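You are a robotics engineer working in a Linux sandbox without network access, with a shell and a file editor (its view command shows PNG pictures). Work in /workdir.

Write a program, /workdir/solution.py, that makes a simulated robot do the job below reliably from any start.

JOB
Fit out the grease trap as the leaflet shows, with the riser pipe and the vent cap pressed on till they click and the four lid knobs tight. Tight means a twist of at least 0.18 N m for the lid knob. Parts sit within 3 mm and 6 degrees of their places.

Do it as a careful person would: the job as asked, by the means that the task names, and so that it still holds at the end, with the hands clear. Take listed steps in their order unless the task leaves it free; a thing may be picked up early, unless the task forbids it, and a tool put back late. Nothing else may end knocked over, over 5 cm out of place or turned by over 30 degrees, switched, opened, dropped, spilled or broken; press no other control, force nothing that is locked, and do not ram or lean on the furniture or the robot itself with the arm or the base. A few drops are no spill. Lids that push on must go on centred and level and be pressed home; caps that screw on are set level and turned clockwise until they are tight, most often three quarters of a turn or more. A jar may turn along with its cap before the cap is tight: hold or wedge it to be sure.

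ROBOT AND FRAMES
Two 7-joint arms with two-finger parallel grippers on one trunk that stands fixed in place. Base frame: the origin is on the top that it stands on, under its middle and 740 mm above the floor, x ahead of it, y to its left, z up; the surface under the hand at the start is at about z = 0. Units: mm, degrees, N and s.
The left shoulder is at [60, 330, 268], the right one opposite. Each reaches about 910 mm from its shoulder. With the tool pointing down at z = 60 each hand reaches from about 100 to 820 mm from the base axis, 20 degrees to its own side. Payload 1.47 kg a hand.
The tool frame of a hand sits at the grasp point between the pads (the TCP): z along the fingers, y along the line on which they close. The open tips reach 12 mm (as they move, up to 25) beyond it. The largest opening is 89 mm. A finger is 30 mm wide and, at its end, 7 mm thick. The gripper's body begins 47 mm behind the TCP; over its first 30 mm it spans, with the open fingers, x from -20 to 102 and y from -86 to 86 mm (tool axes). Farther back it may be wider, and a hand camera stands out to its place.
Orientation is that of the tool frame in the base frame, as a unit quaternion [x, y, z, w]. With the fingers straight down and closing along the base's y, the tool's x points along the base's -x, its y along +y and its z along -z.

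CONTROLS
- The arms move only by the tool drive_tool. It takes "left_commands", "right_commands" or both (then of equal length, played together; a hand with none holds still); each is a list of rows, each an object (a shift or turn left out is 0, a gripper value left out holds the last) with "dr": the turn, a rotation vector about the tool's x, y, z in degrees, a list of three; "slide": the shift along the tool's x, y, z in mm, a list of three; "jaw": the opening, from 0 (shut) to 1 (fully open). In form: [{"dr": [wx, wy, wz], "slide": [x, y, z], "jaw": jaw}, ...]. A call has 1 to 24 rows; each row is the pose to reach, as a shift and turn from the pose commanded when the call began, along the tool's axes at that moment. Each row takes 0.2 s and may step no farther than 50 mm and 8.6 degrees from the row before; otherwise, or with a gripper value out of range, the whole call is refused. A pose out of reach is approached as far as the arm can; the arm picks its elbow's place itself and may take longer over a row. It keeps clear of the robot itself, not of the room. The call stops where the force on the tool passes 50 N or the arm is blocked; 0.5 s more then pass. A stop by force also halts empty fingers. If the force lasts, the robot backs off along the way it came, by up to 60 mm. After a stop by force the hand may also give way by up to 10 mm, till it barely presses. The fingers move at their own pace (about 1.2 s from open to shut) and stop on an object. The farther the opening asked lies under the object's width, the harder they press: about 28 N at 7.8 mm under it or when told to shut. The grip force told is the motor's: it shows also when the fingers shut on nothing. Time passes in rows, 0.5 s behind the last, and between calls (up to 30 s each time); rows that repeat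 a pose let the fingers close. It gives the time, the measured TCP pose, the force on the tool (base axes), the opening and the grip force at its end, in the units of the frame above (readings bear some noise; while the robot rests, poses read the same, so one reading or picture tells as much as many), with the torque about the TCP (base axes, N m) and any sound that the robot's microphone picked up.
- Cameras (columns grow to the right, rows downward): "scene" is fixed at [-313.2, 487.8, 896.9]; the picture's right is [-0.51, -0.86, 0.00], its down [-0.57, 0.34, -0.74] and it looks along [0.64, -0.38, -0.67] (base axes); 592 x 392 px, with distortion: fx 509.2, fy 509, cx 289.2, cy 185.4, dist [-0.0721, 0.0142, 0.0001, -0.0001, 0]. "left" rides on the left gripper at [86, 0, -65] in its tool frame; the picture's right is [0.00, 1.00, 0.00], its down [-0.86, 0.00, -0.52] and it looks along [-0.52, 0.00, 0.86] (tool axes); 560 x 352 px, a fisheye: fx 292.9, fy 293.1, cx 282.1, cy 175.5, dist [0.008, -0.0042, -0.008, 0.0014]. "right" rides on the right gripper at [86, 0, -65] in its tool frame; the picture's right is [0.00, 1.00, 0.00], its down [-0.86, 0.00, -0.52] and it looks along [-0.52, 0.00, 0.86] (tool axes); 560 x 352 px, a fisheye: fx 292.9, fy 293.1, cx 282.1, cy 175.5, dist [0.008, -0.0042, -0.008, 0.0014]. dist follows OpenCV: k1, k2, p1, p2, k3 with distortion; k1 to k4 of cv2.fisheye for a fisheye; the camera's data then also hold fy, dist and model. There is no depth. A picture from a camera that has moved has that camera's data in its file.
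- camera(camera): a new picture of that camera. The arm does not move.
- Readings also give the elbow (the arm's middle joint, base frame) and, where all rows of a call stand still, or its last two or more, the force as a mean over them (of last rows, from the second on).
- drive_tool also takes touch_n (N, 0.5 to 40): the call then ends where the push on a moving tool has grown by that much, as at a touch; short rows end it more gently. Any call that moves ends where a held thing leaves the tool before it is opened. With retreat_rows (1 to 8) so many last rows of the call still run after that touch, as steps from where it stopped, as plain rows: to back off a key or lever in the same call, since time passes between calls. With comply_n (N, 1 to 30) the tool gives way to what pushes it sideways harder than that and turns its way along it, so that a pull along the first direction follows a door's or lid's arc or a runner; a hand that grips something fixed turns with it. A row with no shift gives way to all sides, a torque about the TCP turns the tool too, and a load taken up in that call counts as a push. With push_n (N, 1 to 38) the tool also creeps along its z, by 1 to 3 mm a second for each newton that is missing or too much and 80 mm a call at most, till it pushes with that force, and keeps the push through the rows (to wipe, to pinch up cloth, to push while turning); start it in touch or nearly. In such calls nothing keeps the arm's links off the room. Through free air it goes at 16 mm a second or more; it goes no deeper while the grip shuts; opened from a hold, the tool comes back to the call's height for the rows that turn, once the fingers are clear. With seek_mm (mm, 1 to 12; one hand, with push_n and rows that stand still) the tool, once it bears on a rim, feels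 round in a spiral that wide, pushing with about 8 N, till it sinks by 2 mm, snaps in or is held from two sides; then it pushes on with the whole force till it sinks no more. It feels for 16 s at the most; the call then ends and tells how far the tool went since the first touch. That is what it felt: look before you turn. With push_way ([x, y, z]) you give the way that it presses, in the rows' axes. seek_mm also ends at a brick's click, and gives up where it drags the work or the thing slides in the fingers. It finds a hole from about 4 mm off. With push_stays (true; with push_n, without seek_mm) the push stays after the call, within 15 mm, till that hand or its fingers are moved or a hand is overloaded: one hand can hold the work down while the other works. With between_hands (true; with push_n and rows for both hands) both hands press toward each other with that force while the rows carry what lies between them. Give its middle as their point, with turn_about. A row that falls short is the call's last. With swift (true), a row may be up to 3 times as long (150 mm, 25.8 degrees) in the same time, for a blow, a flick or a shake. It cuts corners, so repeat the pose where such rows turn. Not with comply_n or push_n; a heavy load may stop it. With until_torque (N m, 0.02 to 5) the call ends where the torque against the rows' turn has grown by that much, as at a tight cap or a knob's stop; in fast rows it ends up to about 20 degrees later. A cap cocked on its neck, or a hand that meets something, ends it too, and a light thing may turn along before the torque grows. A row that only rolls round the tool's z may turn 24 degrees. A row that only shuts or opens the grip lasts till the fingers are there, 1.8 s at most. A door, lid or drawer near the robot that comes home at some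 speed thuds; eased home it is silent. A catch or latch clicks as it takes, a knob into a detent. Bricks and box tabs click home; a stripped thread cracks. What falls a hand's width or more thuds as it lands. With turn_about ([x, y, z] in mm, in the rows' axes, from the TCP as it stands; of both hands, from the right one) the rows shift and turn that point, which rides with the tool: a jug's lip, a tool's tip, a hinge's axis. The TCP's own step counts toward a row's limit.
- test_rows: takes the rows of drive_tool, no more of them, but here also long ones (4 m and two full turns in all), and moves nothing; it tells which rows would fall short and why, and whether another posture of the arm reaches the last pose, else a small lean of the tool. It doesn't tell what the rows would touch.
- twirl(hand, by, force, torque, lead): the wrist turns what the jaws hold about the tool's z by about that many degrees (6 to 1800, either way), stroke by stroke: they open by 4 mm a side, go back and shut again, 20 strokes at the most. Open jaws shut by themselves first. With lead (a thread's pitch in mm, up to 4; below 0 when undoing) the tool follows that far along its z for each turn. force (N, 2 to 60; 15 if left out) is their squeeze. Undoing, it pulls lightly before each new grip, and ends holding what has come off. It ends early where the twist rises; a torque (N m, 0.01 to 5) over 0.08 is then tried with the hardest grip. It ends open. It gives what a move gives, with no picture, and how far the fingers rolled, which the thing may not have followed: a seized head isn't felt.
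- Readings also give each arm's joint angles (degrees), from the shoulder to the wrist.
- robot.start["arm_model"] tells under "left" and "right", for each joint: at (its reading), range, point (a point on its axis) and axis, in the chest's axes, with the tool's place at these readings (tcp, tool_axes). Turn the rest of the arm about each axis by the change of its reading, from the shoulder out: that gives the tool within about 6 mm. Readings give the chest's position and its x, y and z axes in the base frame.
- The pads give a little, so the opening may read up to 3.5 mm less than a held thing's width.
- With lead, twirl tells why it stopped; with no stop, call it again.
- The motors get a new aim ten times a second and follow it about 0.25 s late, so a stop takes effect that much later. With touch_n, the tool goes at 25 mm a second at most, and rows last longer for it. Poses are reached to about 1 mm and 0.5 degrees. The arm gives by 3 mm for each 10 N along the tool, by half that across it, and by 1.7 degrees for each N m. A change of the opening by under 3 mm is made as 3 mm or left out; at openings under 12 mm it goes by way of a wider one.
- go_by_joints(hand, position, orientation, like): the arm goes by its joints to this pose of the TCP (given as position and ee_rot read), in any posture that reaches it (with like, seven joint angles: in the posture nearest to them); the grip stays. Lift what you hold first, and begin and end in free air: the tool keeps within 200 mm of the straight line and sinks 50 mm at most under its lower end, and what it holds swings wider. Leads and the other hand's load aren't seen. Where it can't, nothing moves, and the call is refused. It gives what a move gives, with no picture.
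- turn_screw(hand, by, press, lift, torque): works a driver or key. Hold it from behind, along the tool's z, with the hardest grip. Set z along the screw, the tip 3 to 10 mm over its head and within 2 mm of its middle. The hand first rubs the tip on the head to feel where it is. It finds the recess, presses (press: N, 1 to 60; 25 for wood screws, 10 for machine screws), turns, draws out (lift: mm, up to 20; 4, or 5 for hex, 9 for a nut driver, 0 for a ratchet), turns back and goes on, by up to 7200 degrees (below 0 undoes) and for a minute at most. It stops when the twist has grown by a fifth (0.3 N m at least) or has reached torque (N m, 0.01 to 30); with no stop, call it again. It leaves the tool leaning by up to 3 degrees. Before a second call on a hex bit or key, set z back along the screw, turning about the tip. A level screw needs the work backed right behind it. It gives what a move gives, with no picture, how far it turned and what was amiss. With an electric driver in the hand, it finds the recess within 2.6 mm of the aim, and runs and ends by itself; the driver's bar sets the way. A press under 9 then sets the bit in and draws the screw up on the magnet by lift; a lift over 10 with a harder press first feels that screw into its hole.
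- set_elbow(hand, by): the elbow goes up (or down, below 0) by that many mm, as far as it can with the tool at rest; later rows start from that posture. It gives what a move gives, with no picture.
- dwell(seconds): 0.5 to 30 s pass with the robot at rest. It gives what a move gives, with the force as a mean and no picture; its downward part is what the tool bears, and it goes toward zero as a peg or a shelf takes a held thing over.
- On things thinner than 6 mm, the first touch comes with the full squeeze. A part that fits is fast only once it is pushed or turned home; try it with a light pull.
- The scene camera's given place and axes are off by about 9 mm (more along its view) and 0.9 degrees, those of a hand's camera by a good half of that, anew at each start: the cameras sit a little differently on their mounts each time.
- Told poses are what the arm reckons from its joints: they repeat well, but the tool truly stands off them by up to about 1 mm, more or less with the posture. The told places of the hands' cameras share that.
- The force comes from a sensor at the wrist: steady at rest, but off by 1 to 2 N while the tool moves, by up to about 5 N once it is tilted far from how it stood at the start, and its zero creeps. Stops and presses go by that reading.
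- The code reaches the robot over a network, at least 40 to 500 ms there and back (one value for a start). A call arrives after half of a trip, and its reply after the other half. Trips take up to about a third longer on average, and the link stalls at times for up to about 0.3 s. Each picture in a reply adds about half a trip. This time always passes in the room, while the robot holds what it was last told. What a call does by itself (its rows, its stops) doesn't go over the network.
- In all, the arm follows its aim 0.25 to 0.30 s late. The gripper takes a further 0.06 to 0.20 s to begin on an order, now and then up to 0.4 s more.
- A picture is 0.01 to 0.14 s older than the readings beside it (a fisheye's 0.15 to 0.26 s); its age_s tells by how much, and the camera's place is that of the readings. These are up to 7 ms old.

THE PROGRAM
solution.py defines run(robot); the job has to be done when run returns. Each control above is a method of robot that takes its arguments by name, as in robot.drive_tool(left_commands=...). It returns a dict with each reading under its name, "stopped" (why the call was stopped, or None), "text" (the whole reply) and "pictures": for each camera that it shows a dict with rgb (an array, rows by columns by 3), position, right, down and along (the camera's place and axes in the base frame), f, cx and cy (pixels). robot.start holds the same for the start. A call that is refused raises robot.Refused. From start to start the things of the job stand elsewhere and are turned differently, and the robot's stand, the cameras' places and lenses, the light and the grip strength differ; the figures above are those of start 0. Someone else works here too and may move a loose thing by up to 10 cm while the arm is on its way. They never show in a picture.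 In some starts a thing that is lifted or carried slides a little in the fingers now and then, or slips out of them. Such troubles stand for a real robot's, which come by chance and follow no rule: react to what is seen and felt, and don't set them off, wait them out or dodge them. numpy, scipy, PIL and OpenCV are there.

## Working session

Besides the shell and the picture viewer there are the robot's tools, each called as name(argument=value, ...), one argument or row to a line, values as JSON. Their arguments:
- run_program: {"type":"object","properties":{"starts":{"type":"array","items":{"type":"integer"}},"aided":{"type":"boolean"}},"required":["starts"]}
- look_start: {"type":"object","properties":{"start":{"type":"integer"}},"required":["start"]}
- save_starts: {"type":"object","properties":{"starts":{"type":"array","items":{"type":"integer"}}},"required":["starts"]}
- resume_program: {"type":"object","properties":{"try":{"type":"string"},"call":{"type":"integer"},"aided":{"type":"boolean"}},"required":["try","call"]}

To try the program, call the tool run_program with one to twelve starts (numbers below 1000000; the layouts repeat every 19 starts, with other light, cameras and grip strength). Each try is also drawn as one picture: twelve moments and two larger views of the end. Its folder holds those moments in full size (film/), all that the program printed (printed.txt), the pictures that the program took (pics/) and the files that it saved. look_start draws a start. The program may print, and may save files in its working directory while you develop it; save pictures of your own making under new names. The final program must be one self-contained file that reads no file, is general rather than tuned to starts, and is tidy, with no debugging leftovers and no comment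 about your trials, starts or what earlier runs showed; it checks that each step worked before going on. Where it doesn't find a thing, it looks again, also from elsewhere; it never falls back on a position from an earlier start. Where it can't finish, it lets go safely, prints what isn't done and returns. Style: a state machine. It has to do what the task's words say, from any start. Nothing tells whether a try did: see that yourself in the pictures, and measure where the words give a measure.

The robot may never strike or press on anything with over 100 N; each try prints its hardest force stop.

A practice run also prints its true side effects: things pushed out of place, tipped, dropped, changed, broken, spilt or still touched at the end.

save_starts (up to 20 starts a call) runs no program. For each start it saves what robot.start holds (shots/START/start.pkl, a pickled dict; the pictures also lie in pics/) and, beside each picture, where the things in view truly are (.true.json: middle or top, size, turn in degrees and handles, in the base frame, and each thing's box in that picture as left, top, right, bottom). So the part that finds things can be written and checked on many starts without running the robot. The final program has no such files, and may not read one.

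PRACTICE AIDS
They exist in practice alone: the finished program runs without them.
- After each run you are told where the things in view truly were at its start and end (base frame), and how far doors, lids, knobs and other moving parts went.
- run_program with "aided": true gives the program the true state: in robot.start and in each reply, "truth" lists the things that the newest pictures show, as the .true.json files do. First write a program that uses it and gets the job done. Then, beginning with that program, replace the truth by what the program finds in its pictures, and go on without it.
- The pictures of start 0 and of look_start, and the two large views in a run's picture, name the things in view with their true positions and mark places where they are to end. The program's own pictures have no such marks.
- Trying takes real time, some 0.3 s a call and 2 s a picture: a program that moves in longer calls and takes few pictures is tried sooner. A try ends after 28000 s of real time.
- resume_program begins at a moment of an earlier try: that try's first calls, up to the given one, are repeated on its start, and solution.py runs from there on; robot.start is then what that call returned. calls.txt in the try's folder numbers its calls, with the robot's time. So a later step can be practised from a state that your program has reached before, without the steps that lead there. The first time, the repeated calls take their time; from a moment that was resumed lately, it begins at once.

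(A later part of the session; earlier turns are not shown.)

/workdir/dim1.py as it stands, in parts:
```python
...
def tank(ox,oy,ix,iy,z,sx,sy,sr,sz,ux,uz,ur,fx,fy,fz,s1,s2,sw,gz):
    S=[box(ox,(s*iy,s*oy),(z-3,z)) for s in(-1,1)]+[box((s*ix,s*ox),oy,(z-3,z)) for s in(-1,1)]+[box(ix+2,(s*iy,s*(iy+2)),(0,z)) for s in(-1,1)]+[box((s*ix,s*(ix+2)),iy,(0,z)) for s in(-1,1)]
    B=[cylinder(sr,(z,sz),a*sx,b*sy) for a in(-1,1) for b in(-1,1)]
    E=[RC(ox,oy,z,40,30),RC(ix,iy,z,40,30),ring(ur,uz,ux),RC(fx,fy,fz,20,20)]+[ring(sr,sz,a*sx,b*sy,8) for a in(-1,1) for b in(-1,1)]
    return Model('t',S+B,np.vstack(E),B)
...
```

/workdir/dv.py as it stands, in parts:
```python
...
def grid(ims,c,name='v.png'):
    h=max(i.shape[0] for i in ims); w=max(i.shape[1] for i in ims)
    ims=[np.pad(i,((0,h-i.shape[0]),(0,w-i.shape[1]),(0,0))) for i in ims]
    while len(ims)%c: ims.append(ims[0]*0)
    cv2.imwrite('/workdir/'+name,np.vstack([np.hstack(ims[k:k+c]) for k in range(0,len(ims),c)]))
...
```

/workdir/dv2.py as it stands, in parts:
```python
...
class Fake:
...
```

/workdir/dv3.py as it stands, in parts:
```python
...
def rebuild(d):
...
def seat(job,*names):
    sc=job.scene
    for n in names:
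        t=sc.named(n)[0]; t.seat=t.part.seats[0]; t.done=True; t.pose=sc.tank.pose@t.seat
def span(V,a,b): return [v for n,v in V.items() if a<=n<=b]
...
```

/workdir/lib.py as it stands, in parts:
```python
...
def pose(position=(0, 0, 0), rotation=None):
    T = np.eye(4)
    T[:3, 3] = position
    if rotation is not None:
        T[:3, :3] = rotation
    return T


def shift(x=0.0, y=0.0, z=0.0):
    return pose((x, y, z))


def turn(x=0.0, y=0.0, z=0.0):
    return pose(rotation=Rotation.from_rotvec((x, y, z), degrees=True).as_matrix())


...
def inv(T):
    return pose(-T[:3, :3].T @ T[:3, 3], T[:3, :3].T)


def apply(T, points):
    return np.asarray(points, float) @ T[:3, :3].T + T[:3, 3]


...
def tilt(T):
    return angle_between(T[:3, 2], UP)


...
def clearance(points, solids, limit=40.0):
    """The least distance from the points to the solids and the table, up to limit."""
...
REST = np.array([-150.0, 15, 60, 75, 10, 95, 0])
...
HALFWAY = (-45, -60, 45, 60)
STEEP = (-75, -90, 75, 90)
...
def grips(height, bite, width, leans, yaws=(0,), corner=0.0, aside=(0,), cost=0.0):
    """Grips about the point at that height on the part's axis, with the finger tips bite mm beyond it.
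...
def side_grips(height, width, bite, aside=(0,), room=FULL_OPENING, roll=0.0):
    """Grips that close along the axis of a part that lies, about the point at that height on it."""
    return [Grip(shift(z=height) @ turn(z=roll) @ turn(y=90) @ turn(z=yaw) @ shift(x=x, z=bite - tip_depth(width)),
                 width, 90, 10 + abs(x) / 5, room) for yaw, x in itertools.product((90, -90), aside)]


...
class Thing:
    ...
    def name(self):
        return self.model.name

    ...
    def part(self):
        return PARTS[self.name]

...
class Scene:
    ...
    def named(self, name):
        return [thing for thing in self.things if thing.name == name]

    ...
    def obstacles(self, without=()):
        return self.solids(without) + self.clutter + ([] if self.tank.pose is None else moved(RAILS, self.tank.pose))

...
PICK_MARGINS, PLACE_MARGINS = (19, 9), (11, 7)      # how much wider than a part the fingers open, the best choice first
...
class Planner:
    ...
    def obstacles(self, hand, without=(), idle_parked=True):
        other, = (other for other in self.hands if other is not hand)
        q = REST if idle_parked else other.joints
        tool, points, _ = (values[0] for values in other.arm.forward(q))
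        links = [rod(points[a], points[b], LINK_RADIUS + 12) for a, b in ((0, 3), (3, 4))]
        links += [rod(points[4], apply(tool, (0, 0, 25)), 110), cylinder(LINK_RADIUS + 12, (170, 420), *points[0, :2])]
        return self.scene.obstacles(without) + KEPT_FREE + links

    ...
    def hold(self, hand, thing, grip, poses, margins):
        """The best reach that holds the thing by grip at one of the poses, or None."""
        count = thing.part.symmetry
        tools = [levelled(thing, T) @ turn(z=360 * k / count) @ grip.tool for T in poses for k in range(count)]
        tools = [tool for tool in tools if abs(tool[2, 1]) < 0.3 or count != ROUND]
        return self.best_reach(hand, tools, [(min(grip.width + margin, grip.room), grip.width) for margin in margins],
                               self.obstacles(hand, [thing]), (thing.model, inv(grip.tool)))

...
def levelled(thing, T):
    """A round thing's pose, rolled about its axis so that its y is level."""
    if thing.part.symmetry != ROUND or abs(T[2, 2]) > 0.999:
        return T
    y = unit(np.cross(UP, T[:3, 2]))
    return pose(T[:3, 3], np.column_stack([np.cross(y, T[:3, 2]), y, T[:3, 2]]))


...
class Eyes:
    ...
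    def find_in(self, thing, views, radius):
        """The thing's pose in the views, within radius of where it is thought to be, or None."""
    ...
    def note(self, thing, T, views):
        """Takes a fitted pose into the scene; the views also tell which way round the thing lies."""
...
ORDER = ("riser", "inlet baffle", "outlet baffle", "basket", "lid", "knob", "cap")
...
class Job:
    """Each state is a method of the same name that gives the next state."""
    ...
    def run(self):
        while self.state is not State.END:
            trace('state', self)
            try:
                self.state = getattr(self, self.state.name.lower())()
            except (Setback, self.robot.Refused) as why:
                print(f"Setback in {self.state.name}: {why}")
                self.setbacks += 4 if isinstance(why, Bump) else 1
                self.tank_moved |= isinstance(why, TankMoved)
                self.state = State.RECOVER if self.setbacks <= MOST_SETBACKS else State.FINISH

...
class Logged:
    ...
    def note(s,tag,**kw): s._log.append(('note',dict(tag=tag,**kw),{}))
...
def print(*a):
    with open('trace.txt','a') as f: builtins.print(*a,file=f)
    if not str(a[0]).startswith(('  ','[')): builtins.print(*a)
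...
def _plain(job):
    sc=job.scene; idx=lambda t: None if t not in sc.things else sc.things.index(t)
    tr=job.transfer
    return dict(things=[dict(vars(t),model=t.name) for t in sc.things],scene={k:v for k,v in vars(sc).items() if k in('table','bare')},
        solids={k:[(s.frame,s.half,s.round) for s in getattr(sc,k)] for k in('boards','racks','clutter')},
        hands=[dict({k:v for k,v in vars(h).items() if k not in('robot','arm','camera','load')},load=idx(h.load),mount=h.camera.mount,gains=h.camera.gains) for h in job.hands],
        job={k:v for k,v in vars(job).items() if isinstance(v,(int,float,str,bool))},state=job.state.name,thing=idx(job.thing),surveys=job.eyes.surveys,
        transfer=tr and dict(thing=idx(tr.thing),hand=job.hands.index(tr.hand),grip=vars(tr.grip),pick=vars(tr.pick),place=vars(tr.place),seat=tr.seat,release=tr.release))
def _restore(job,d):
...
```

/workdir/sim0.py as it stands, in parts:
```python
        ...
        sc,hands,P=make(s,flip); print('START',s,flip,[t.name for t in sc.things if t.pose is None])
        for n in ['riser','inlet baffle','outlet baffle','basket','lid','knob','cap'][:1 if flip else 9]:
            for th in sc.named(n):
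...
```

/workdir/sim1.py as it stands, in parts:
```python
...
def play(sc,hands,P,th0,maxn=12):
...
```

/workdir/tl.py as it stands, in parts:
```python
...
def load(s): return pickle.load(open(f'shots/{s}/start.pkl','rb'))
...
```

View /workdir/v.png

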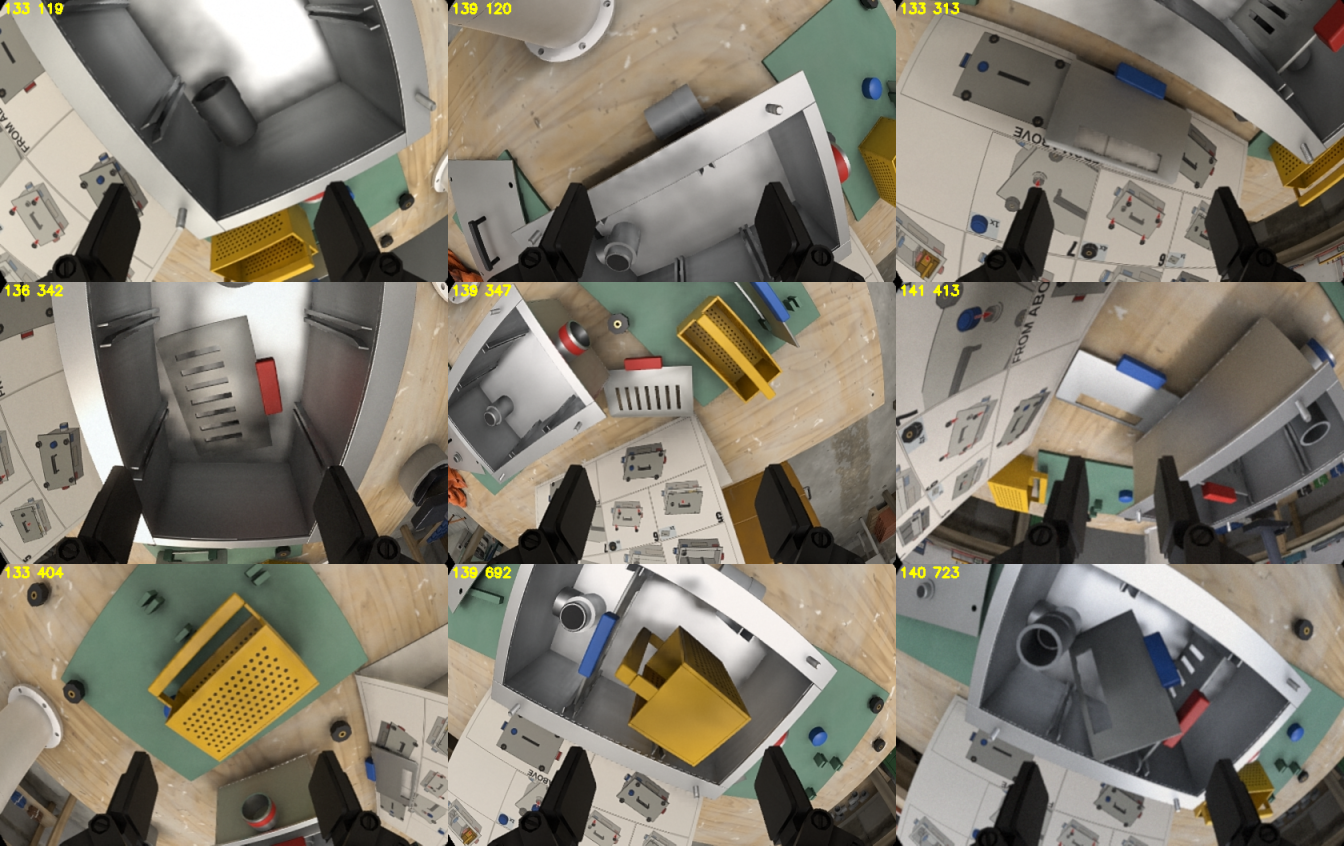

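```bash
cd /workdir; for s in 136 139 141 140; do echo == $s; grep -A900 -E "DROPPED (in|out)let" runs/045_start$s/trace.txt | sed -E '/GAVE UP (in|out)let/q' | grep -E "plan |drag|Setb|inspect (in|out)|gripped" | sed -E 's/\[\(.*\)\] at/ at/; s/array//g; s/ +/ /g; s/(in|out)let baffle//g; s/Setback in //' | head -34 | cut -c1-125; done
```

```text
== 136
INSERT: dropped on purpose
RECOVER: the  slipped out of the fingers
 165 inspect  at [418.2 25.5 4. ] t87.2 err [ 1.2 1.5 -5. ] true t93 dyaw -18.8
 171 inspect  at [417.2 24.8 8.8] t92.3 err [ 0.2 0.8 -0.2] true t93 dyaw -18.7
 171 drag left (([456.91, 21.22, 42.27]), 30, ([31.82, 31.82, 0. ])) 
 177 dragged left (([488.9, 49.6, 38.6]), ([-2.2, -2.5, 8.4]), '') 
 190 inspect  at [450. 54.6 8.9] t90.4 err [ 1. 0.6 -1.1] true t90 dyaw -10.8
 196 inspect  at [449.8 54.8 9.6] t89.0 err [ 0.8 0.8 -0.4] true t90 dyaw -10.9
 plan  left lean -120 w 54 cost 18.4 (2.4 4.0) op 73 65 spot [592. 201. 2.] tilt 87
 204 gripped left 56.1 
 220 inspect  at [591.7 251.9 4. ] t87.2 err [ 0.7 -0.1 -0. ] true t87 dyaw -0.1
 plan  left lean -52 w 54 cost 16.0 (3.3 3.5) op 73 65 seat+15 [ 336. -114. 28.] tilt 0
 228 gripped left 56.1 
INSERT: the left hand was stopped on its way: stopped (left hand): the held thing left the tool; the commanded pose is now th
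RECOVER: the  slipped out of the fingers
 241 inspect  at [ 319. -147.8 14.8] t85.2 err [ 2. 0.2 -0.2] true t87 dyaw -0.9
 247 inspect  at [ 318. -147.7 15.3] t87.2 err [1. 0.3 0.3] true t87 dyaw -0.4
 247 drag left (([ 349.82, -185.42, 52.24]), 30, ([ 8.42, 20.33, 0. ])) 
 253 dragged left (([ 358.2, -169.5, 42.9]), ([ 0.2, -2.5, 7.4]), '') 
 268 inspect  at [ 318.4 -136.8 9.5] t76.7 err [-1.6 1.2 -5.5] true t87 dyaw 0.4
 274 inspect  at [ 320.3 -137.1 15.3] t87.2 err [0.3 0.9 0.3] true t87 dyaw -0.6
 274 drag left (([ 329.6 , -176.02, 49.02]), 0, ([20.33, 8.42, 0. ])) 
 283 dragged left (([ 349.2, -170.5, 40.4]), ([-1.3, -1.5, 8.1]), '') 
 296 inspect  at [ 340.3 -129.4 13.9] t86.4 err [ 1.3 0.6 -1.1] true t87 dyaw -0.3
 302 inspect  at [ 339.9 -129.3 15.3] t87.2 err [0.9 0.7 0.3] true t87 dyaw 0.1
 302 drag left (([330.2 , -90.48, 49.02]), 0, ([9., 0., 0.])) 
 308 dragged left (([338.5, -92.7, 40.3]), ([-2.9, 0.2, 9.6]), '') 
 321 inspect  at [ 346.2 -131.5 13.2] t84.6 err [ 1.2 0.5 -1.8] true t87 dyaw 0.1
 327 inspect  at [ 346.6 -131.1 15.3] t87.2 err [1.6 0.9 0.3] true t87 dyaw -0.2
 327 drag left (([339.81, -91.65, 49.02]), 0, ([ 8.42, 20.33, 0. ])) 
 333 dragged left (([348.6, -75.4, 40.4]), ([-1.9, -2.5, 8. ]), '') 
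 346 inspect  at [ 349.6 -113.5 13.5] t86.5 err [ 1.6 0.5 -1.5] true t87 dyaw -0.8
 352 inspect  at [ 350. -113.3 15.3] t87.2 err [2. 0.7 0.3] true t87 dyaw -0.7
PLAN: no hand can take the  as it lies
== 139
INSERT: dropped on purpose
RECOVER: the  slipped out of the fingers
 181 inspect  at [456.8 498.3 11.1] t87.1 err [0.8 0.3 1.1] true t88 dyaw 67.1
 187 inspect  at [457. 497.8 10. ] t87.7 err [ 1. -0.2 -0. ] true t88 dyaw 67.0
 187 drag left (([474.45, 533.64, 45.69]), 0, ([31.82, 31.82, 0. ])) 
 193 dragged left (([506.9, 564.1, 41. ]), ([-1.6, -3.4, 6.9]), '') 
 206 inspect  at [457.3 498.8 12.1] t86.0 err [ 0.3 -0.2 2.1] true t88 dyaw 65.8
 212 inspect  at [457.5 498.3 10.5] t87.6 err [ 0.5 -0.7 0.5] true t88 dyaw 66.0
 212 drag left (([474.92, 534.08, 46.45]), 0, ([31.82, 31.82, 0. ])) 
 218 dragged left (([507.3, 564.8, 41.6]), ([-2. , -3.5, 6.9]), '') 
 231 inspect  at [457.9 499.1 12. ] t86.2 err [0.9 0.1 2. ] true t88 dyaw 65.9
 237 inspect  at [457.7 498.5 10.5] t87.4 err [ 0.7 -0.5 0.5] true t88 dyaw 65.9
 237 drag left (([475.24, 534.3 , 46.55]), 0, ([31.82, 31.82, 0. ])) 
 243 dragged left (([507.8, 565.1, 41.3]), ([-1.6, -3.4, 6.7]), '') 
 256 inspect  at [458.8 499. 11.6] t86.4 err [ 1.8 -0. 1.6] true t87 dyaw 64.9
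 262 inspect  at [458.1 499.1 10.3] t87.5 err [1.1 0.1 0.3] true t87 dyaw 64.9
 262 drag left (([475.68, 534.85, 46.21]), 0, ([31.82, 31.82, 0. ])) 
 268 dragged left (([508. , 565.8, 41.6]), ([-1.9, -3.5, 7.3]), '') 
 281 inspect  at [458.6 499.4 11.5] t86.3 err [0.6 0.4 1.5] true t87 dyaw 64.8
 287 inspect  at [458.4 498.9 10.5] t87.4 err [ 0.4 -0.1 0.5] true t87 dyaw 64.9
 287 drag left (([475.92, 534.64, 46.47]), 0, ([31.82, 31.82, 0. ])) 
 293 dragged left (([508.2, 564.7, 41.1]), ([-1.6, -3.6, 6.5]), '') 
 306 inspect  at [459. 499.5 11.5] t86.0 err [ 1. -0.5 1.5] true t87 dyaw 63.8
 312 inspect  at [458.6 499.2 10. ] t87.7 err [ 0.6 -0.8 0. ] true t87 dyaw 63.9
 312 drag left (([476.1 , 534.97, 45.74]), 0, ([31.82, 31.82, 0. ])) 
 318 dragged left (([508.6, 565.6, 40.6]), ([-1.8, -3.8, 7.2]), '') 
 331 inspect  at [459.2 499.8 11.7] t86.3 err [ 0.2 -0.2 1.7] true t87 dyaw 63.6
 337 inspect  at [459.2 499.2 10.1] t87.1 err [ 0.2 -0.8 0.1] true t87 dyaw 63.7
 337 drag left (([476.86, 534.93, 46.26]), 0, ([31.82, 31.82, 0. ])) 
 343 dragged left (([509.4, 565.8, 40.6]), ([-2. , -3.6, 7.4]), '') 
 356 inspect  at [460. 500.4 11.5] t85.9 err [1. 0.4 1.5] true t87 dyaw 63.5
 362 inspect  at [459.6 499.7 10.1] t87.5 err [ 0.6 -0.3 0.1] true t87 dyaw 63.7
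 362 drag left (([477.25, 535.48, 45.92]), 0, ([31.82, 31.82, 0. ])) 
 368 dragged left (([509.5, 566.2, 41.3]), ([-1.7, -3.4, 6.2]), '') 
== 141
INSERT: dropped on purpose
RECOVER: the  slipped out of the fingers
 306 inspect  at [469.1 -66.5 25. ] t93.6 err [0.1 1.5 2. ] true t90 dyaw 89.1
 313 inspect  at [468.3 -67.7 22.3] t90.7 err [-0.7 0.3 -0.7] true t90 dyaw -89.9
 319 inspect  at [469.8 -66.8 22.6] t90.2 err [ 0.8 1.2 -0.4] true t90 dyaw 88.7
 319 drag left (([470.38, -97.7 , 50.41]), 0, ([ -0., -45., 0.])) 
 325 dragged left (([ 472.1, -143. , 36.4]), ([-0.5, 2. , 7.8]), '') 
 338 inspect  at [ 472.3 -113.1 4. ] t87.1 err [0.3 1.9 0. ] true t87 dyaw 1.4
 345 inspect  at [ 472. -112.9 4. ] t87.1 err [0. 2.1 0. ] true t87 dyaw 1.9
PLAN: no hand can take the  as it lies
 353 inspect  at [ 472.2 -113.8 4. ] t87.1 err [0.2 1.2 0. ] true t87 dyaw 1.1
 plan  right lean 90 w 16 cost 16.1 (3.9 1.7) op 35 27 spot [ 543. -480. 2.] tilt 87
PICK: the  is no longer where it was
 369 inspect  at [ 471.4 -114.5 4. ] t87.1 err [-0.6 0.5 0. ] true t87 dyaw 1.2
PLAN: no hand can take the  as it lies
 375 inspect  at [ 471.7 -114.9 4. ] t87.1 err [-0.3 0.1 0. ] true t87 dyaw 1.0
 plan  right lean 90 w 16 cost 15.6 (3.9 1.7) op 35 27 spot [ 543. -480. 2.] tilt 87
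PICK: the  is no longer where it was
 387 inspect  at [ 472. -114.7 4. ] t87.1 err [0. 0.3 0. ] true t87 dyaw 1.0
PLAN: no hand can take the  as it lies
 393 inspect  at [ 472. -114.9 4. ] t87.1 err [0. 0.1 0. ] true t87 dyaw 0.9
 plan  right lean 90 w 16 cost 15.8 (4.0 1.7) op 35 27 spot [ 543. -480. 2.] tilt 87
PICK: the  is no longer where it was
 405 inspect  at [ 472. -115.2 4. ] t87.1 err [ 0. -0.2 0. ] true t87 dyaw 0.6
PLAN: no hand can take the  as it lies
 411 inspect  at [ 471.3 -114.7 4. ] t87.1 err [-0.7 0.3 0. ] true t87 dyaw 1.2
 plan  right lean 90 w 16 cost 14.8 (3.1 1.7) op 35 27 spot [ 543. -480. 2.] tilt 87
PICK: the  is no longer where it was
 423 inspect  at [ 472. -114.8 4. ] t87.1 err [0. 0.2 0. ] true t87 dyaw 0.6
PLAN: no hand can take the  as it lies
== 140
INSERT: dropped on purpose
RECOVER: the  slipped out of the fingers
 292 inspect  at [ 315.7 -264.9 81.8] t90.1 err [ 0.7 0.1 -0.2] true t90 dyaw 89.1
 298 inspect  at [ 315.3 -265.3 81.8] t90.1 err [ 0.3 -0.3 -0.2] true t90 dyaw 88.8
 298 drag left (([ 343.89, -273.82, 177.81]), 0, ([31.82, 31.82, 0. ])) 
 304 dragged left (([ 377.6, -243.4, 173.7]), ([0.5, 0.3, 6.6]), '') 
 317 inspect  at [ 341.4 -223. 66.8] t90.2 err [1.4 0. 0.8] true t90 dyaw -89.6
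 323 inspect  at [ 340.9 -222.6 66.8] t90.2 err [0.9 0.4 0.8] true t90 dyaw 89.8
 323 drag left (([ 340.4 , -221.7 , 151.18]), 30, ([ 8.31, -3.44, 0. ])) 
 327 dragged left (([ 340.2, -221.9, 111.8]), ([-0.3, -1.8, -0.7]), '') 
 343 inspect  at [ 341.5 -222.7 66.2] t90.5 err [1.5 0.3 0.2] true t90 dyaw -89.3
 349 inspect  at [ 340.7 -224.7 70. ] t91.8 err [ 0.7 -1.7 4. ] true t90 dyaw 89.3
 349 drag left (([ 340.57, -221.5 , 151.18]), 30, ([ 8.31, -3.44, 0. ])) 
 357 dragged left (([ 340.7, -221.4, 111.8]), ([-0.1, -1.5, -0.5]), '') 
 372 inspect  at [ 341.5 -223.3 67.2] t90.8 err [ 1.5 -0.3 1.2] true t90 dyaw -89.2
 378 inspect  at [ 343.4 -218.8 62.5] t85.5 err [ 3.4 4.2 -3.5] true t90 dyaw -89.8
 378 drag left (([ 340.69, -221.42, 151.18]), 30, ([ 8.31, -3.44, 0. ])) 
 386 dragged left (([ 341.1, -220.9, 110.8]), ([ 0. , -2. , -0.8]), '') 
 401 inspect  at [ 341.6 -223.1 66.4] t90.9 err [ 1.6 -0.1 0.4] true t90 dyaw -88.9
 407 inspect  at [ 343.2 -218.7 61.9] t85.3 err [ 3.2 4.3 -4.1] true t90 dyaw -89.9
 407 drag left (([ 340.57, -221.51, 151.18]), 30, ([ 8.31, -3.44, 0. ])) 
 415 dragged left (([ 340.4, -221.4, 111.4]), ([-0.2, -1.9, -0.3]), '') 
 430 inspect  at [ 341.5 -223.2 67.7] t91.1 err [ 1.5 -0.2 1.7] true t90 dyaw -89.2
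 436 inspect  at [ 340.4 -225.1 70.6] t92.3 err [ 0.4 -2.1 4.6] true t90 dyaw 89.0
 436 drag left (([ 340.74, -222.07, 151.18]), 30, ([ 8.31, -3.44, 0. ])) 
 444 dragged left (([ 340.9, -222.3, 110.8]), ([-0.1, -2.1, -0.5]), '') 
 459 inspect  at [ 341.5 -222.8 67.2] t90.6 err [1.5 0.2 1.2] true t90 dyaw -89.3
 465 inspect  at [ 340.8 -224.7 70. ] t91.9 err [ 0.8 -1.7 4. ] true t90 dyaw 89.2
 465 drag left (([ 340.66, -221.56, 151.18]), 30, ([ 8.31, -3.44, 0. ])) 
 473 dragged left (([ 340.6, -221.6, 111.3]), ([-0.4, -2.1, -0.9]), '') 
 488 inspect  at [ 342.2 -223. 66.8] t90.2 err [2.2 0. 0.8] true t90 dyaw -89.4
 494 inspect  at [ 340.6 -225. 70.3] t91.8 err [ 0.6 -2. 4.3] true t90 dyaw 88.8
 494 drag left (([ 340.71, -221.76, 151.18]), 30, ([ 8.31, -3.44, 0. ])) 
 502 dragged left (([ 340.8, -221.8, 111.4]), ([ 0.5, -2.1, -0.8]), '') 
```

```bash
cd /workdir; cat > t75.py <<'E'
from dv3 import *
C=[('133','riser',(378,28,30),(119,123),()),('139','riser',(232,381,19),(120,123),()),
('133','outlet baffle',(525,-47,44),(310,319),('inlet baffle',)),('136','inlet baffle',(348,-114,15),(396,402),('riser',)),
('139','inlet baffle',(458,499,10),(264,273),()),('141','outlet baffle',(472,-115,4),(380,383),('riser','inlet baffle')),
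('133','basket',(378,236,41),(401,407),('inlet baffle',)),('139','basket',(340,364,74),(686,695),('outlet baffle',)),
('140','outlet baffle',(340,-223,66),(715,726),('riser','inlet baffle')),('136','basket',(67,-177,51),(748,751),('riser','outlet baffle')),
('145','lid',(355,-251,84),(567,573),('riser','inlet baffle','outlet baffle','basket')),('135','lid',(308,-245,149),(595,601),('riser','inlet baffle','outlet baffle','basket')),
('134','lid',(335,240,138),(640,646),('riser','inlet baffle','outlet baffle','basket'))]
out=[]
for d,n,c,(a,b),seated in C:
    job,V=rebuild('045_start'+d); sc=job.scene; seat(job,*seated); th=sc.named(n)[0]
    for o in sc.things:
        if o.name in ORDER and ORDER.index(o.name)<ORDER.index(n) and o.name not in seated: o.pose=None
    th.pose=pose(np.array(c)-th.model.middle); th.lost=True; vs=span(V,a,b)
    T=job.eyes.find_in(th,vs,150)
    if T is None: print(d,n,'none',len(vs)); continue
    job.eyes.note(th,T,vs); print(d,n,len(vs),(th.centre-c).round(),int(tilt(th.pose))); out.append((d,n,lib._plain(job)))
pickle.dump(out,open('cases.pkl','wb'))
E
python3 t75.py; cat sim0.py | head -30; cat src/b_shapes* | sed -n 95,156p
```

```text
133 riser 2 [1. 1. 0.] 90
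139 riser 2 [ 0. -1.  0.] 89
133 outlet baffle 4 [ 17.   2. -40.] 87
136 inlet baffle 3 [3. 0. 0.] 87
139 inlet baffle 4 [-1.  0.  1.] 86
141 outlet baffle 2 [-1.  3.  0.] 87
133 basket 3 [1. 1. 0.] 89
139 basket 4 [1. 0. 1.] 90
140 outlet baffle 4 [ 0. -1.  4.] 92
136 basket 2 [70. 40. -0.] 0
145 lid 3 [-1.  0.  0.] 47
135 lid 3 [1. 2. 0.] 3
134 lid 3 [-0. -0. -1.] 0
from dv import *
import functools; print=functools.partial(print,flush=True)
import json,glob
class FakeRobot:
    def __init__(s,n): s.start=pickle.load(open(f'shots/{n}/start.pkl','rb'))
def truth_of(s):
    th={}
    for f in glob.glob(f'shots/{s}/pics/*.true.json'):
        for t in json.load(open(f))['things']: th[(t['name'],tuple(t['centre']))]=t
    return list(th.values())
def true_pose(t,flip=False):
    n=NM[t['name']]; m=MODELS[n]; C=np.array(t['centre'],float)
    if n=='leaflet': return flat(*C[:2],0,t['yaw']+90)@shift(x=-96.5)
    if t['tilt']>30: return pose(C)@turn(z=t['yaw']+180*flip)@turn(y=90)@pose(-m.middle)
    return flat(*C[:2],t['foot_top_z'][0],t['yaw'])
def make(s,flip=False):
    r=FakeRobot(s); hands=[Hand(r,h) for h in HANDS]; sc=Scene(); sc.clutter=[]; tr=truth_of(s)
    for t in tr:
        n=NM.get(t['name'])
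        if n:
            th=[x for x in sc.named(n) if x.pose is None]
            if th: th[0].pose=true_pose(t,flip)
        elif 'board' in t['name'] and 'size' in t: sc.boards.append(box(t['size'][0]/2,t['size'][1]/2,(0,8)).moved(flat(*t['centre'][:2],0,t['yaw'])))
    for th in sc.things:
        if 'baffle' in th.name: sc.racks.append(box(9.5,54,(0,25)).moved(th.pose))
    g=plane_grid(0,CELL); y0=sc.tank.pose[1,3]
    sc.table=(g[...,0]>-60)&(g[...,0]<718)&(g[...,1]>min(-420,y0-600))&(g[...,1]<max(420,y0+520)); sc.bare=sc.table.copy()
    for b in sc.boards: sc.bare&=b.distance(g+UP)>0
    for h in hands: h.joints=REST; h.parked=True
    return sc,hands,Planner(sc,hands)
    return np.hstack([a + share * (b - a), np.tile(unit(b - a), (count, 1))])


def rectangle(x, y, z, step=4.0):
    corners = [(-x, -y, z), (x, -y, z), (x, y, z), (-x, y, z)]
    return np.vstack([line(corners[i - 1], corners[i], step) for i in range(4)])


def ring(radius, z, x=0.0, y=0.0, count=32):
    a = np.linspace(0, 2 * np.pi, count, endpoint=False)
    return np.column_stack([x + radius * np.cos(a), y + radius * np.sin(a), z + 0 * a, -np.sin(a), np.cos(a), 0 * a])


def wireframe(solid, step=3.0):
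    edges = []
    for axis in range(3):
        for signs in itertools.product((-1, 1), repeat=2):
            ends = [np.insert(signs, axis, end) * solid.half for end in (-1, 1)]
            edges.append(line(*apply(solid.frame, ends), step))
    return np.vstack(edges)


def flanks(solid, eye, step=2.0):
    """The two straight outlines of a cylinder as seen from eye."""
    local = apply(inv(solid.frame), eye)
    radius, length = solid.half[0], solid.half[2]
    spread = np.arccos(min(1.0, radius / max(np.hypot(*local[:2]), 1e-6)))
    edges = []
    for a in np.arctan2(local[1], local[0]) + np.array([-spread, spread]):
        ends = [(radius * np.cos(a), radius * np.sin(a), z) for z in (-length, length)]
        edges.append(line(*apply(solid.frame, ends), step))
    return np.vstack(edges)


# ---------------------------------------------------------------------------
# The gripper, in its tool frame
# ---------------------------------------------------------------------------

FULL_OPENING = 88.9
NOMINAL_MOUNT = shift(86, 0, -65) @ turn(y=-31.2) @ turn(z=90)


def tip_depth(opening):
    """How far the finger tips reach beyond the TCP; they swing on 55 mm links."""
    return float(np.sqrt(55 ** 2 - (opening / 2 - 8.5) ** 2) - 29.8)


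def fingers(opening):
    inner, tip = opening / 2, tip_depth(opening)
    knuckle = np.interp(opening, (0, 40, 89), (54, 71, 87))
    solids = []
    for s in (-1, 1):
        solids += [box(16, (s * inner, s * (inner + 7.5)), (tip - 14, tip)),
                   box(16, (s * inner, s * (inner + 14)), (tip - 42, tip - 14)),
                   box(14, (s * inner, s * (inner + 25)), (tip - 75, tip - 42)),
                   box(11, (s * inner, s * (inner + 37)), (tip - 75, tip - 51)),
                   box(9, (s * inner, s * knuckle), (tip - 100, tip - 59))]
    return solids


PALM = [box(24, 54, (-160, -46)), box(31, 42, (-100, -52)), box(38, 42, (-160, -100)), box((-62, -31), 19, (-122, -82)),
        rod((37, 0, -125), (86, 0, -92), 7), cylinder(53, (-250, -160)), box(15, 16, (-28, 2)).moved(NOMINAL_MOUNT)]
```

```bash
cd /workdir; cat > sim6.py <<'E'
from sim1 import *
from dv2 import Fake
def case(i):
    d,n,st=pickle.load(open('cases.pkl','rb'))[i]; first=pickle.load(open(f'runs/045_start{d}/first.pkl','rb')); job=Job(Fake(first)); lib._restore(job,st)
    for h in job.hands: h.joints=REST; h.parked=True
    return d,job,job.scene.named(n)[0]
if __name__=='__main__':
    for i in map(int,sys.argv[1:]):
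        d,job,th=case(i); t=time.time(); print(i,d,th.name,apply(inv(job.scene.tank.pose),th.centre).round(),' | '.join(play(job.scene,job.hands,job.planner,th,6)),'%.0fs'%(time.time()-t))
E
export OMP_NUM_THREADS=1; python3 sim6.py 0 1 3 4 5 > s1.txt & python3 sim6.py 6 7 8 10 11 12 > s2.txt; wait; cat s1.txt s2.txt; sed -n 1,94p src/b_shapes* | grep -A22 "def clearance"
```

```text
0 133 riser [-88.  43.  30.] CLEAR2 None | NO PLAN 25s 25s
1 139 riser [ -40. -103.   19.] CLEAR2 None | NO PLAN 9s 9s
3 136 inlet baffle [-46.  14.  15.] DRAG [22.  0.] | CLEAR2 None | NO PLAN 8s 14s
4 139 inlet baffle [-159.  122.   11.] DRAG [32. 32.] | CLEAR basket | l l0 w12 c3 [592.  12.] t0 top329/2 2+1s | l l-52 w54 c20 seat+0 top199/2 0+0s 10s
5 141 outlet baffle [-47. 136.   4.] r l90 w16 c15 [ 543. -480.] t87 top206/2 4+1s | r l-60 w54 c24 seat+15 top224/2 0+0s 5s
6 133 basket [-296.   43.   41.] CLEAR2 None | NO PLAN 7s 7s
7 139 basket [-24.   6.  75.] CLEAR2 None | NO PLAN 3s 3s
8 140 outlet baffle [14.  5. 70.] DRAG [ 6. -6.] | DRAG [20. -8.] | CLEAR2 None | NO PLAN 3s 14s
10 145 lid [-47. 158.  84.] r l0 w11 c9 seat+0 top256/2 0+0s 0s
11 135 lid [ 35.  23. 149.] l l0 w11 c3 seat+0 top196/1 0+0s 0s
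12 134 lid [  0.  -0. 137.] l l0 w11 c2 seat+0 top186/1 0+0s 0s
def clearance(points, solids, limit=40.0):
    """The least distance from the points to the solids and the table, up to limit."""
    points = points.reshape(-1, 3)
    low, high = points.min(axis=0), points.max(axis=0)
    least = limit
    for solid in solids:
        centre, extent = solid.frame[:3, 3], np.abs(solid.frame[:3, :3]) @ solid.half + least
        if np.all((centre + extent > low) & (centre - extent < high)):
            near = points[np.all(np.abs(points - centre) < extent, axis=1)]
            if len(near):
                least = min(least, solid.distance(near).min())
    return least


# ---------------------------------------------------------------------------
# Edges, as rows of a point and the edge's direction there
# ---------------------------------------------------------------------------

def line(a, b, step=4.0):
    a, b = np.array(a, float), np.array(b, float)
    count = max(2, int(np.linalg.norm(b - a) / step))
    share = (np.arange(count)[:, None] + 0.5) / count
```

```bash
cd /workdir; cat > t76.py <<'E'
from sim6 import *
def feas(i,gs):
    d,job,th=case(i); P=job.planner; out=[]
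    for lab,g in gs:
        r=[P.hold(h,th,g,[th.pose],PICK_MARGINS) for h in job.hands]
        tools=[levelled(th,th.pose)@turn(z=360*k/th.part.symmetry)@g.tool for k in range(th.part.symmetry)]
        gap=max([P.gap(t,(min(g.width+9,g.room),g.width),job.scene.obstacles([th])) for t in tools if t[2,2]<0.1] or [-99])
        if gap>-6: out.append('%s:%.0f%s'%(lab,gap,''.join(h.name[0] for h,x in zip(job.hands,r) if x)))
    print(i,th.name,' '.join(out))
def ends(h):
    return [('%d'%l,grips(h,3,54,(l,),corner=c)[0]) for l,c in ((-60,-15),(-68,-14),(-75,-13),(-82,-12),(-90,9.5),(-98,12),(-105,13),(-110,16.5),(-120,15),(60,-15),(68,-14),(75,-13),(82,-12),(90,9.5),(98,12),(105,13),(110,16.5),(120,15))]
feas(3,ends(94)); feas(4,ends(94)); feas(5,ends(90))
def along(gs,y): return [('%d/%d'%(g.lean,y),replace(g,tool=shift(y=-y*np.sign(g.lean))@g.tool)) for g in gs]
feas(8,along(grips(90,8,12,HALFWAY+STEEP,(90,)),17)+along(grips(90,8,12,HALFWAY+STEEP,(90,)),0))
feas(7,along(grips(93,8,12,HALFWAY+STEEP,(90,)),52))
feas(6,[('body',g) for g in side_grips(35,70,-21,(0,-35,35))]+[('bar',g) for g in side_grips(96.5,12,6,(0,-35,35),room=19)])
print(grips(90,8,12,(45,),(90,))[0].tool.round(1))
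E
python3 t76.py
```

```text
3 inlet baffle -60:-2 -68:-3 -75:-1 -82:0 -90:-0 -98:-0 -105:-1 -110:-1 -120:-2 60:-2 68:-3 75:-1 82:-2 90:-3 98:-1 105:-1 110:-2 120:-2
4 inlet baffle -68:-1 -75:-1 -82:-1 -90:-1 -98:-1 -105:-1 -110:-1 -120:-1 68:-1 75:-1 82:-1 90:-1 98:-1 105:-1 110:-1 120:-1
5 outlet baffle -60:-1 -68:-1 -75:-1 -82:-1 -90:-1 -98:-1 -105:-1 -110:-1 -120:-2 60:-1 68:-1 75:-1 82:-1 90:-1 98:-1 105:-1 110:-1 120:-2
8 outlet baffle -45/17:-5 -60/17:-5 45/17:-5 60/17:-5 -75/17:-5 -90/17:-5 75/17:-5 90/17:-5 -45/0:-3 -60/0:-4 45/0:-3 60/0:-4 -75/0:-5 -90/0:-6 75/0:-5 90/0:-6
7 basket -45/52:-0 -60/52:13lr 45/52:13lr 60/52:13lr -75/52:12lr -90/52:12l 75/52:12lr 90/52:12l
6 basket body:20lr body:20lr body:20lr body:20lr body:20lr body:20lr bar:2 bar:2 bar:10lr bar:2 bar:10lr bar:2
[[ -0.   -1.    0.   -0. ]
 [ -0.7   0.    0.7 -12.1]
 [ -0.7   0.   -0.7 102.1]
 [  0.    0.    0.    1. ]]
```

```bash
cd /workdir; cat > t77.py <<'E'
from sim6 import *
d,job,th=case(3); P=job.planner; sc=job.scene; tank=sc.tank.pose
rel=inv(tank)@th.pose; print(rel.round(2), apply(rel,(0,0,94)))
def ends(h):
    return [('%d'%l,grips(h,3,54,(l,),corner=c)[0]) for l,c in ((-60,-15),(-68,-14),(-75,-13),(-82,-12),(-90,9.5),(-98,12),(-105,13),(-110,16.5),(-120,15),(60,-15),(68,-14),(75,-13),(82,-12),(90,9.5),(98,12),(105,13),(110,16.5),(120,15))]
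obs=sc.obstacles([th])
for yaw in (0,-12,12):
 for dx in (0,20,40):
  for dy in (0,6):
    T=tank@shift(dx,dy)@pose(apply(rel,th.model.middle))@turn(z=yaw)@inv(pose(apply(rel,th.model.middle)))@rel; out=[]
    for lab,g in ends(94)+[('side',g) for g in side_grips(94,16,-1.2,(0,-24,24))]:
        for m in (9,5):
            tools=[T@turn(z=180*k)@g.tool for k in range(2)]
            gap=max([P.gap(t,(g.width+m,g.width),obs) for t in tools if t[2,2]<0.1] or [-99])
            if gap>0.5: out.append('%s+%d:%.0f'%(lab,m,gap)); break
    print(yaw,dx,dy,'%.0f'%clearance(apply(T,th.model.skin),obs),' '.join(out))
E
python3 t77.py
```

```text
[[  0.     1.     0.09 -51.03]
 [ -0.05   0.09  -0.99  65.16]
 [ -1.     0.     0.05  12.81]
 [  0.     0.     0.     1.  ]] [-42.39 -28.33  17.4 ]
0 0 0 -0 -82+5:1 -98+5:1
0 0 6 -1 -75+9:1 -82+5:1 -90+9:1 -98+5:1
0 20 0 0 -82+9:4 -98+9:3 -105+9:3 -110+9:4
0 20 6 -2 -75+9:1 -82+9:1 -90+9:3 -98+9:1 -105+9:3 -110+9:1
0 40 0 -1 
0 40 6 -2 -90+5:1
-12 0 0 -1 
-12 0 6 -1 
-12 20 0 -2 -82+9:4 -90+9:2 -98+9:2 -105+9:3 -110+9:4
-12 20 6 -1 -75+9:1 -82+9:1 -90+9:3 -98+9:1 -105+9:3
-12 40 0 -1 -82+9:4 -90+9:2 -98+9:2 -105+9:3 -110+9:3
-12 40 6 -1 -75+9:1 -82+9:1 -90+9:3 -98+9:1 -105+9:3
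12 0 0 -1 -82+9:1 -98+9:1 -105+9:3 -110+9:3
12 0 6 -1 -75+9:1 -105+9:3
12 20 0 -1 -82+9:1 -105+9:2
12 20 6 -3 -105+9:3
12 40 0 -1 
12 40 6 -2 
```

```bash
cd /workdir; grep -E "refit outlet" runs/045_start141/trace.txt | tail -5 | cut -c1-150; grep -A900 -E "DROPPED outlet" runs/045_start133/trace.txt | sed -E '/GAVE UP (in|out)let/q' | grep -E "plan |drag|Setb|inspect (in|out)|gripped" | sed -E 's/array//g; s/ +/ /g; s/(in|out)let baffle//g; s/Setback in //' | head -8 | cut -c1-225;  grep -A900 -E "DROPPED basket" runs/045_start136/trace.txt | sed -E '/GAVE UP bas/q' | grep -E "plan |drag|Setb|inspect bas|gripped|set down" | sed -E 's/\[\(.*\)\] at/ at/; s/array//g; s/ +/ /g; s/basket//g; s/Setback in //' | head -48 | cut -c1-125; cat > t71.py <<'E'
from dv3 import *
job,V=rebuild('045_start141'); vs=[v for v in span(V,380,470) if v.tool[2,3]<120]
grid([lab(v,v.n) for v in vs[:2]],2)
E
python3 t71.py
```

```text
   287 refit outlet baffle (0.61, 0.99, 0.3) at [406.6 197.7  57. ] t0.0 err [-0.4  0.7  0. ] true t0 dyaw 0.4
   362 refit outlet baffle (0.0, 0.0, 0.0) at [ 471.9 -113.9    5.2] t87.3 err [-0.1  1.1  1.2] true t87 dyaw 1.0
   380 refit outlet baffle (0.0, 0.0, 0.0) at [ 471.9 -115.     5.2] t87.3 err [-0.1 -0.   1.2] true t87 dyaw 0.8
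   398 refit outlet baffle (0.0, 0.0, 0.0) at [ 472.2 -115.2    5.2] t87.3 err [ 0.2 -0.2  1.2] true t87 dyaw 0.6
   416 refit outlet baffle (0.0, 0.0, 0.0) at [ 471.3 -114.7    4. ] t87.1 err [-0.7  0.3  0. ] true t87 dyaw 1.2
INSERT: dropped on purpose
RECOVER: the  slipped out of the fingers
 223 inspect  [(0.35, 0.45), (0.08, 0.14), (0.0, 0.06), (0.0, 0.17), (0.0, 0.17), (0.26, 0.45), (0.2, 0.45), (0.18, 0.25), (0.03, 0.11)] at [545.5 -46.4 4. ] t87.1 err [ 20.5 0.6 -40. ] true t146 dyaw 2.6
 229 inspect  [(0.17, 0.37), (0.33, 0.55)] at [544. -47.1 20.1] t109.6 err [ 19. -0.1 -23.9] true t146 dyaw 1.1
PLAN: no hand can take the  as it lies
 235 inspect  [(0.19, 0.38), (0.32, 0.53)] at [543.8 -47.1 20.1] t109.6 err [ 18.8 -0.1 -23.9] true t146 dyaw 1.2
PLAN: no hand can take the  as it lies
 241 inspect  [(0.18, 0.37), (0.31, 0.52)] at [543.7 -45.5 20.1] t109.6 err [ 18.7 1.5 -23.9] true t146 dyaw 0.9
INSERT: dropped on purpose
RECOVER: the  slipped out of the fingers
 458 inspect  at [420.2 109. 44.4] t114.0 err [-0.8 1. -1.6] true t114 dyaw 0.2
 464 inspect  at [421.1 108.5 44.4] t114.0 err [ 0.1 0.5 -1.6] true t114 dyaw 0.1
 plan  right lean 90 w 12 cost 27.2 (5.5 11.7) op 19 19 spot [592. 276. 0.] tilt 0
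 473 gripped right 12.9 
 484 set down right -2.2 
 498 inspect  at [600.8 274.6 50.5] t0.0 err [-0.2 0.6 -0.5] true t0 dyaw -0.2
 plan  left lean 0 w 12 cost 2.7 (1.1 1.6) op 31 23 seat+0 [336. -73. 13.] tilt 0
 506 gripped left 11.6 
INSERT: the  did not go in
 plan  left lean 0 w 12 cost 2.2 (1.1 1.1) op 31 23 spot [ 136. -120. 0.] tilt 0
 528 set down left -0.0 
 537 inspect  at [ 135.5 -120.3 50.5] t0.0 err [ 0.5 0.7 -0.5] true t0 dyaw 0.0
 plan  left lean 0 w 12 cost 2.7 (1.1 1.6) op 31 23 seat+0 [335. -73. 13.] tilt 0
 545 gripped left 11.6 
INSERT: the  did not go in
 plan  left lean 0 w 12 cost 2.6 (1.1 1.5) op 31 23 seat+0 [335. -73. 13.] tilt 0
INSERT: the  did not go in
 plan  left lean 0 w 12 cost 2.7 (1.1 1.6) op 31 23 seat+0 [335. -73. 13.] tilt 0
INSERT: the  did not go in
 plan  left lean 0 w 12 cost 2.2 (1.1 1.1) op 31 23 spot [ 136. -120. -0.] tilt 0
 597 set down left -0.1 
 606 inspect  at [ 135.3 -119.6 50.5] t0.0 err [ 0.3 0.4 -0.5] true t0 dyaw -0.3
 plan  left lean 0 w 12 cost 2.7 (1.1 1.6) op 31 23 seat+0 [335. -73. 13.] tilt 0
 614 gripped left 11.6 
INSERT: the  did not go in
 plan  left lean 0 w 12 cost 2.7 (1.1 1.5) op 31 23 seat+0 [335. -73. 13.] tilt 0
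INSERT: the  did not go in
 plan  left lean 0 w 12 cost 2.7 (1.1 1.5) op 31 23 seat+0 [335. -73. 13.] tilt 0
INSERT: the  did not go in
 plan  left lean 0 w 12 cost 2.2 (1.1 1.1) op 31 23 spot [ 136. -120. -0.] tilt 0
 666 set down left 0.0 
 675 inspect  at [ 135.5 -120. 50.5] t0.0 err [ 0.5 -0. -0.5] true t0 dyaw -0.0
 plan  left lean 0 w 12 cost 2.7 (1.1 1.6) op 31 23 seat+0 [335. -73. 13.] tilt 0
 683 gripped left 11.6 
PICK: the  slipped out of the fingers
 696 inspect  at [ 135.7 -136.1 50.5] t0.0 err [ 0.7 -0.1 -0.5] true t0 dyaw 0.1
 702 inspect  at [ 135.3 -136.1 50.5] t0.0 err [ 0.3 -0.1 -0.5] true t0 dyaw 0.0
 plan  left lean 0 w 12 cost 2.5 (0.9 1.6) op 31 23 seat+0 [335. -73. 13.] tilt 0
PICK: the  is no longer where it was
```

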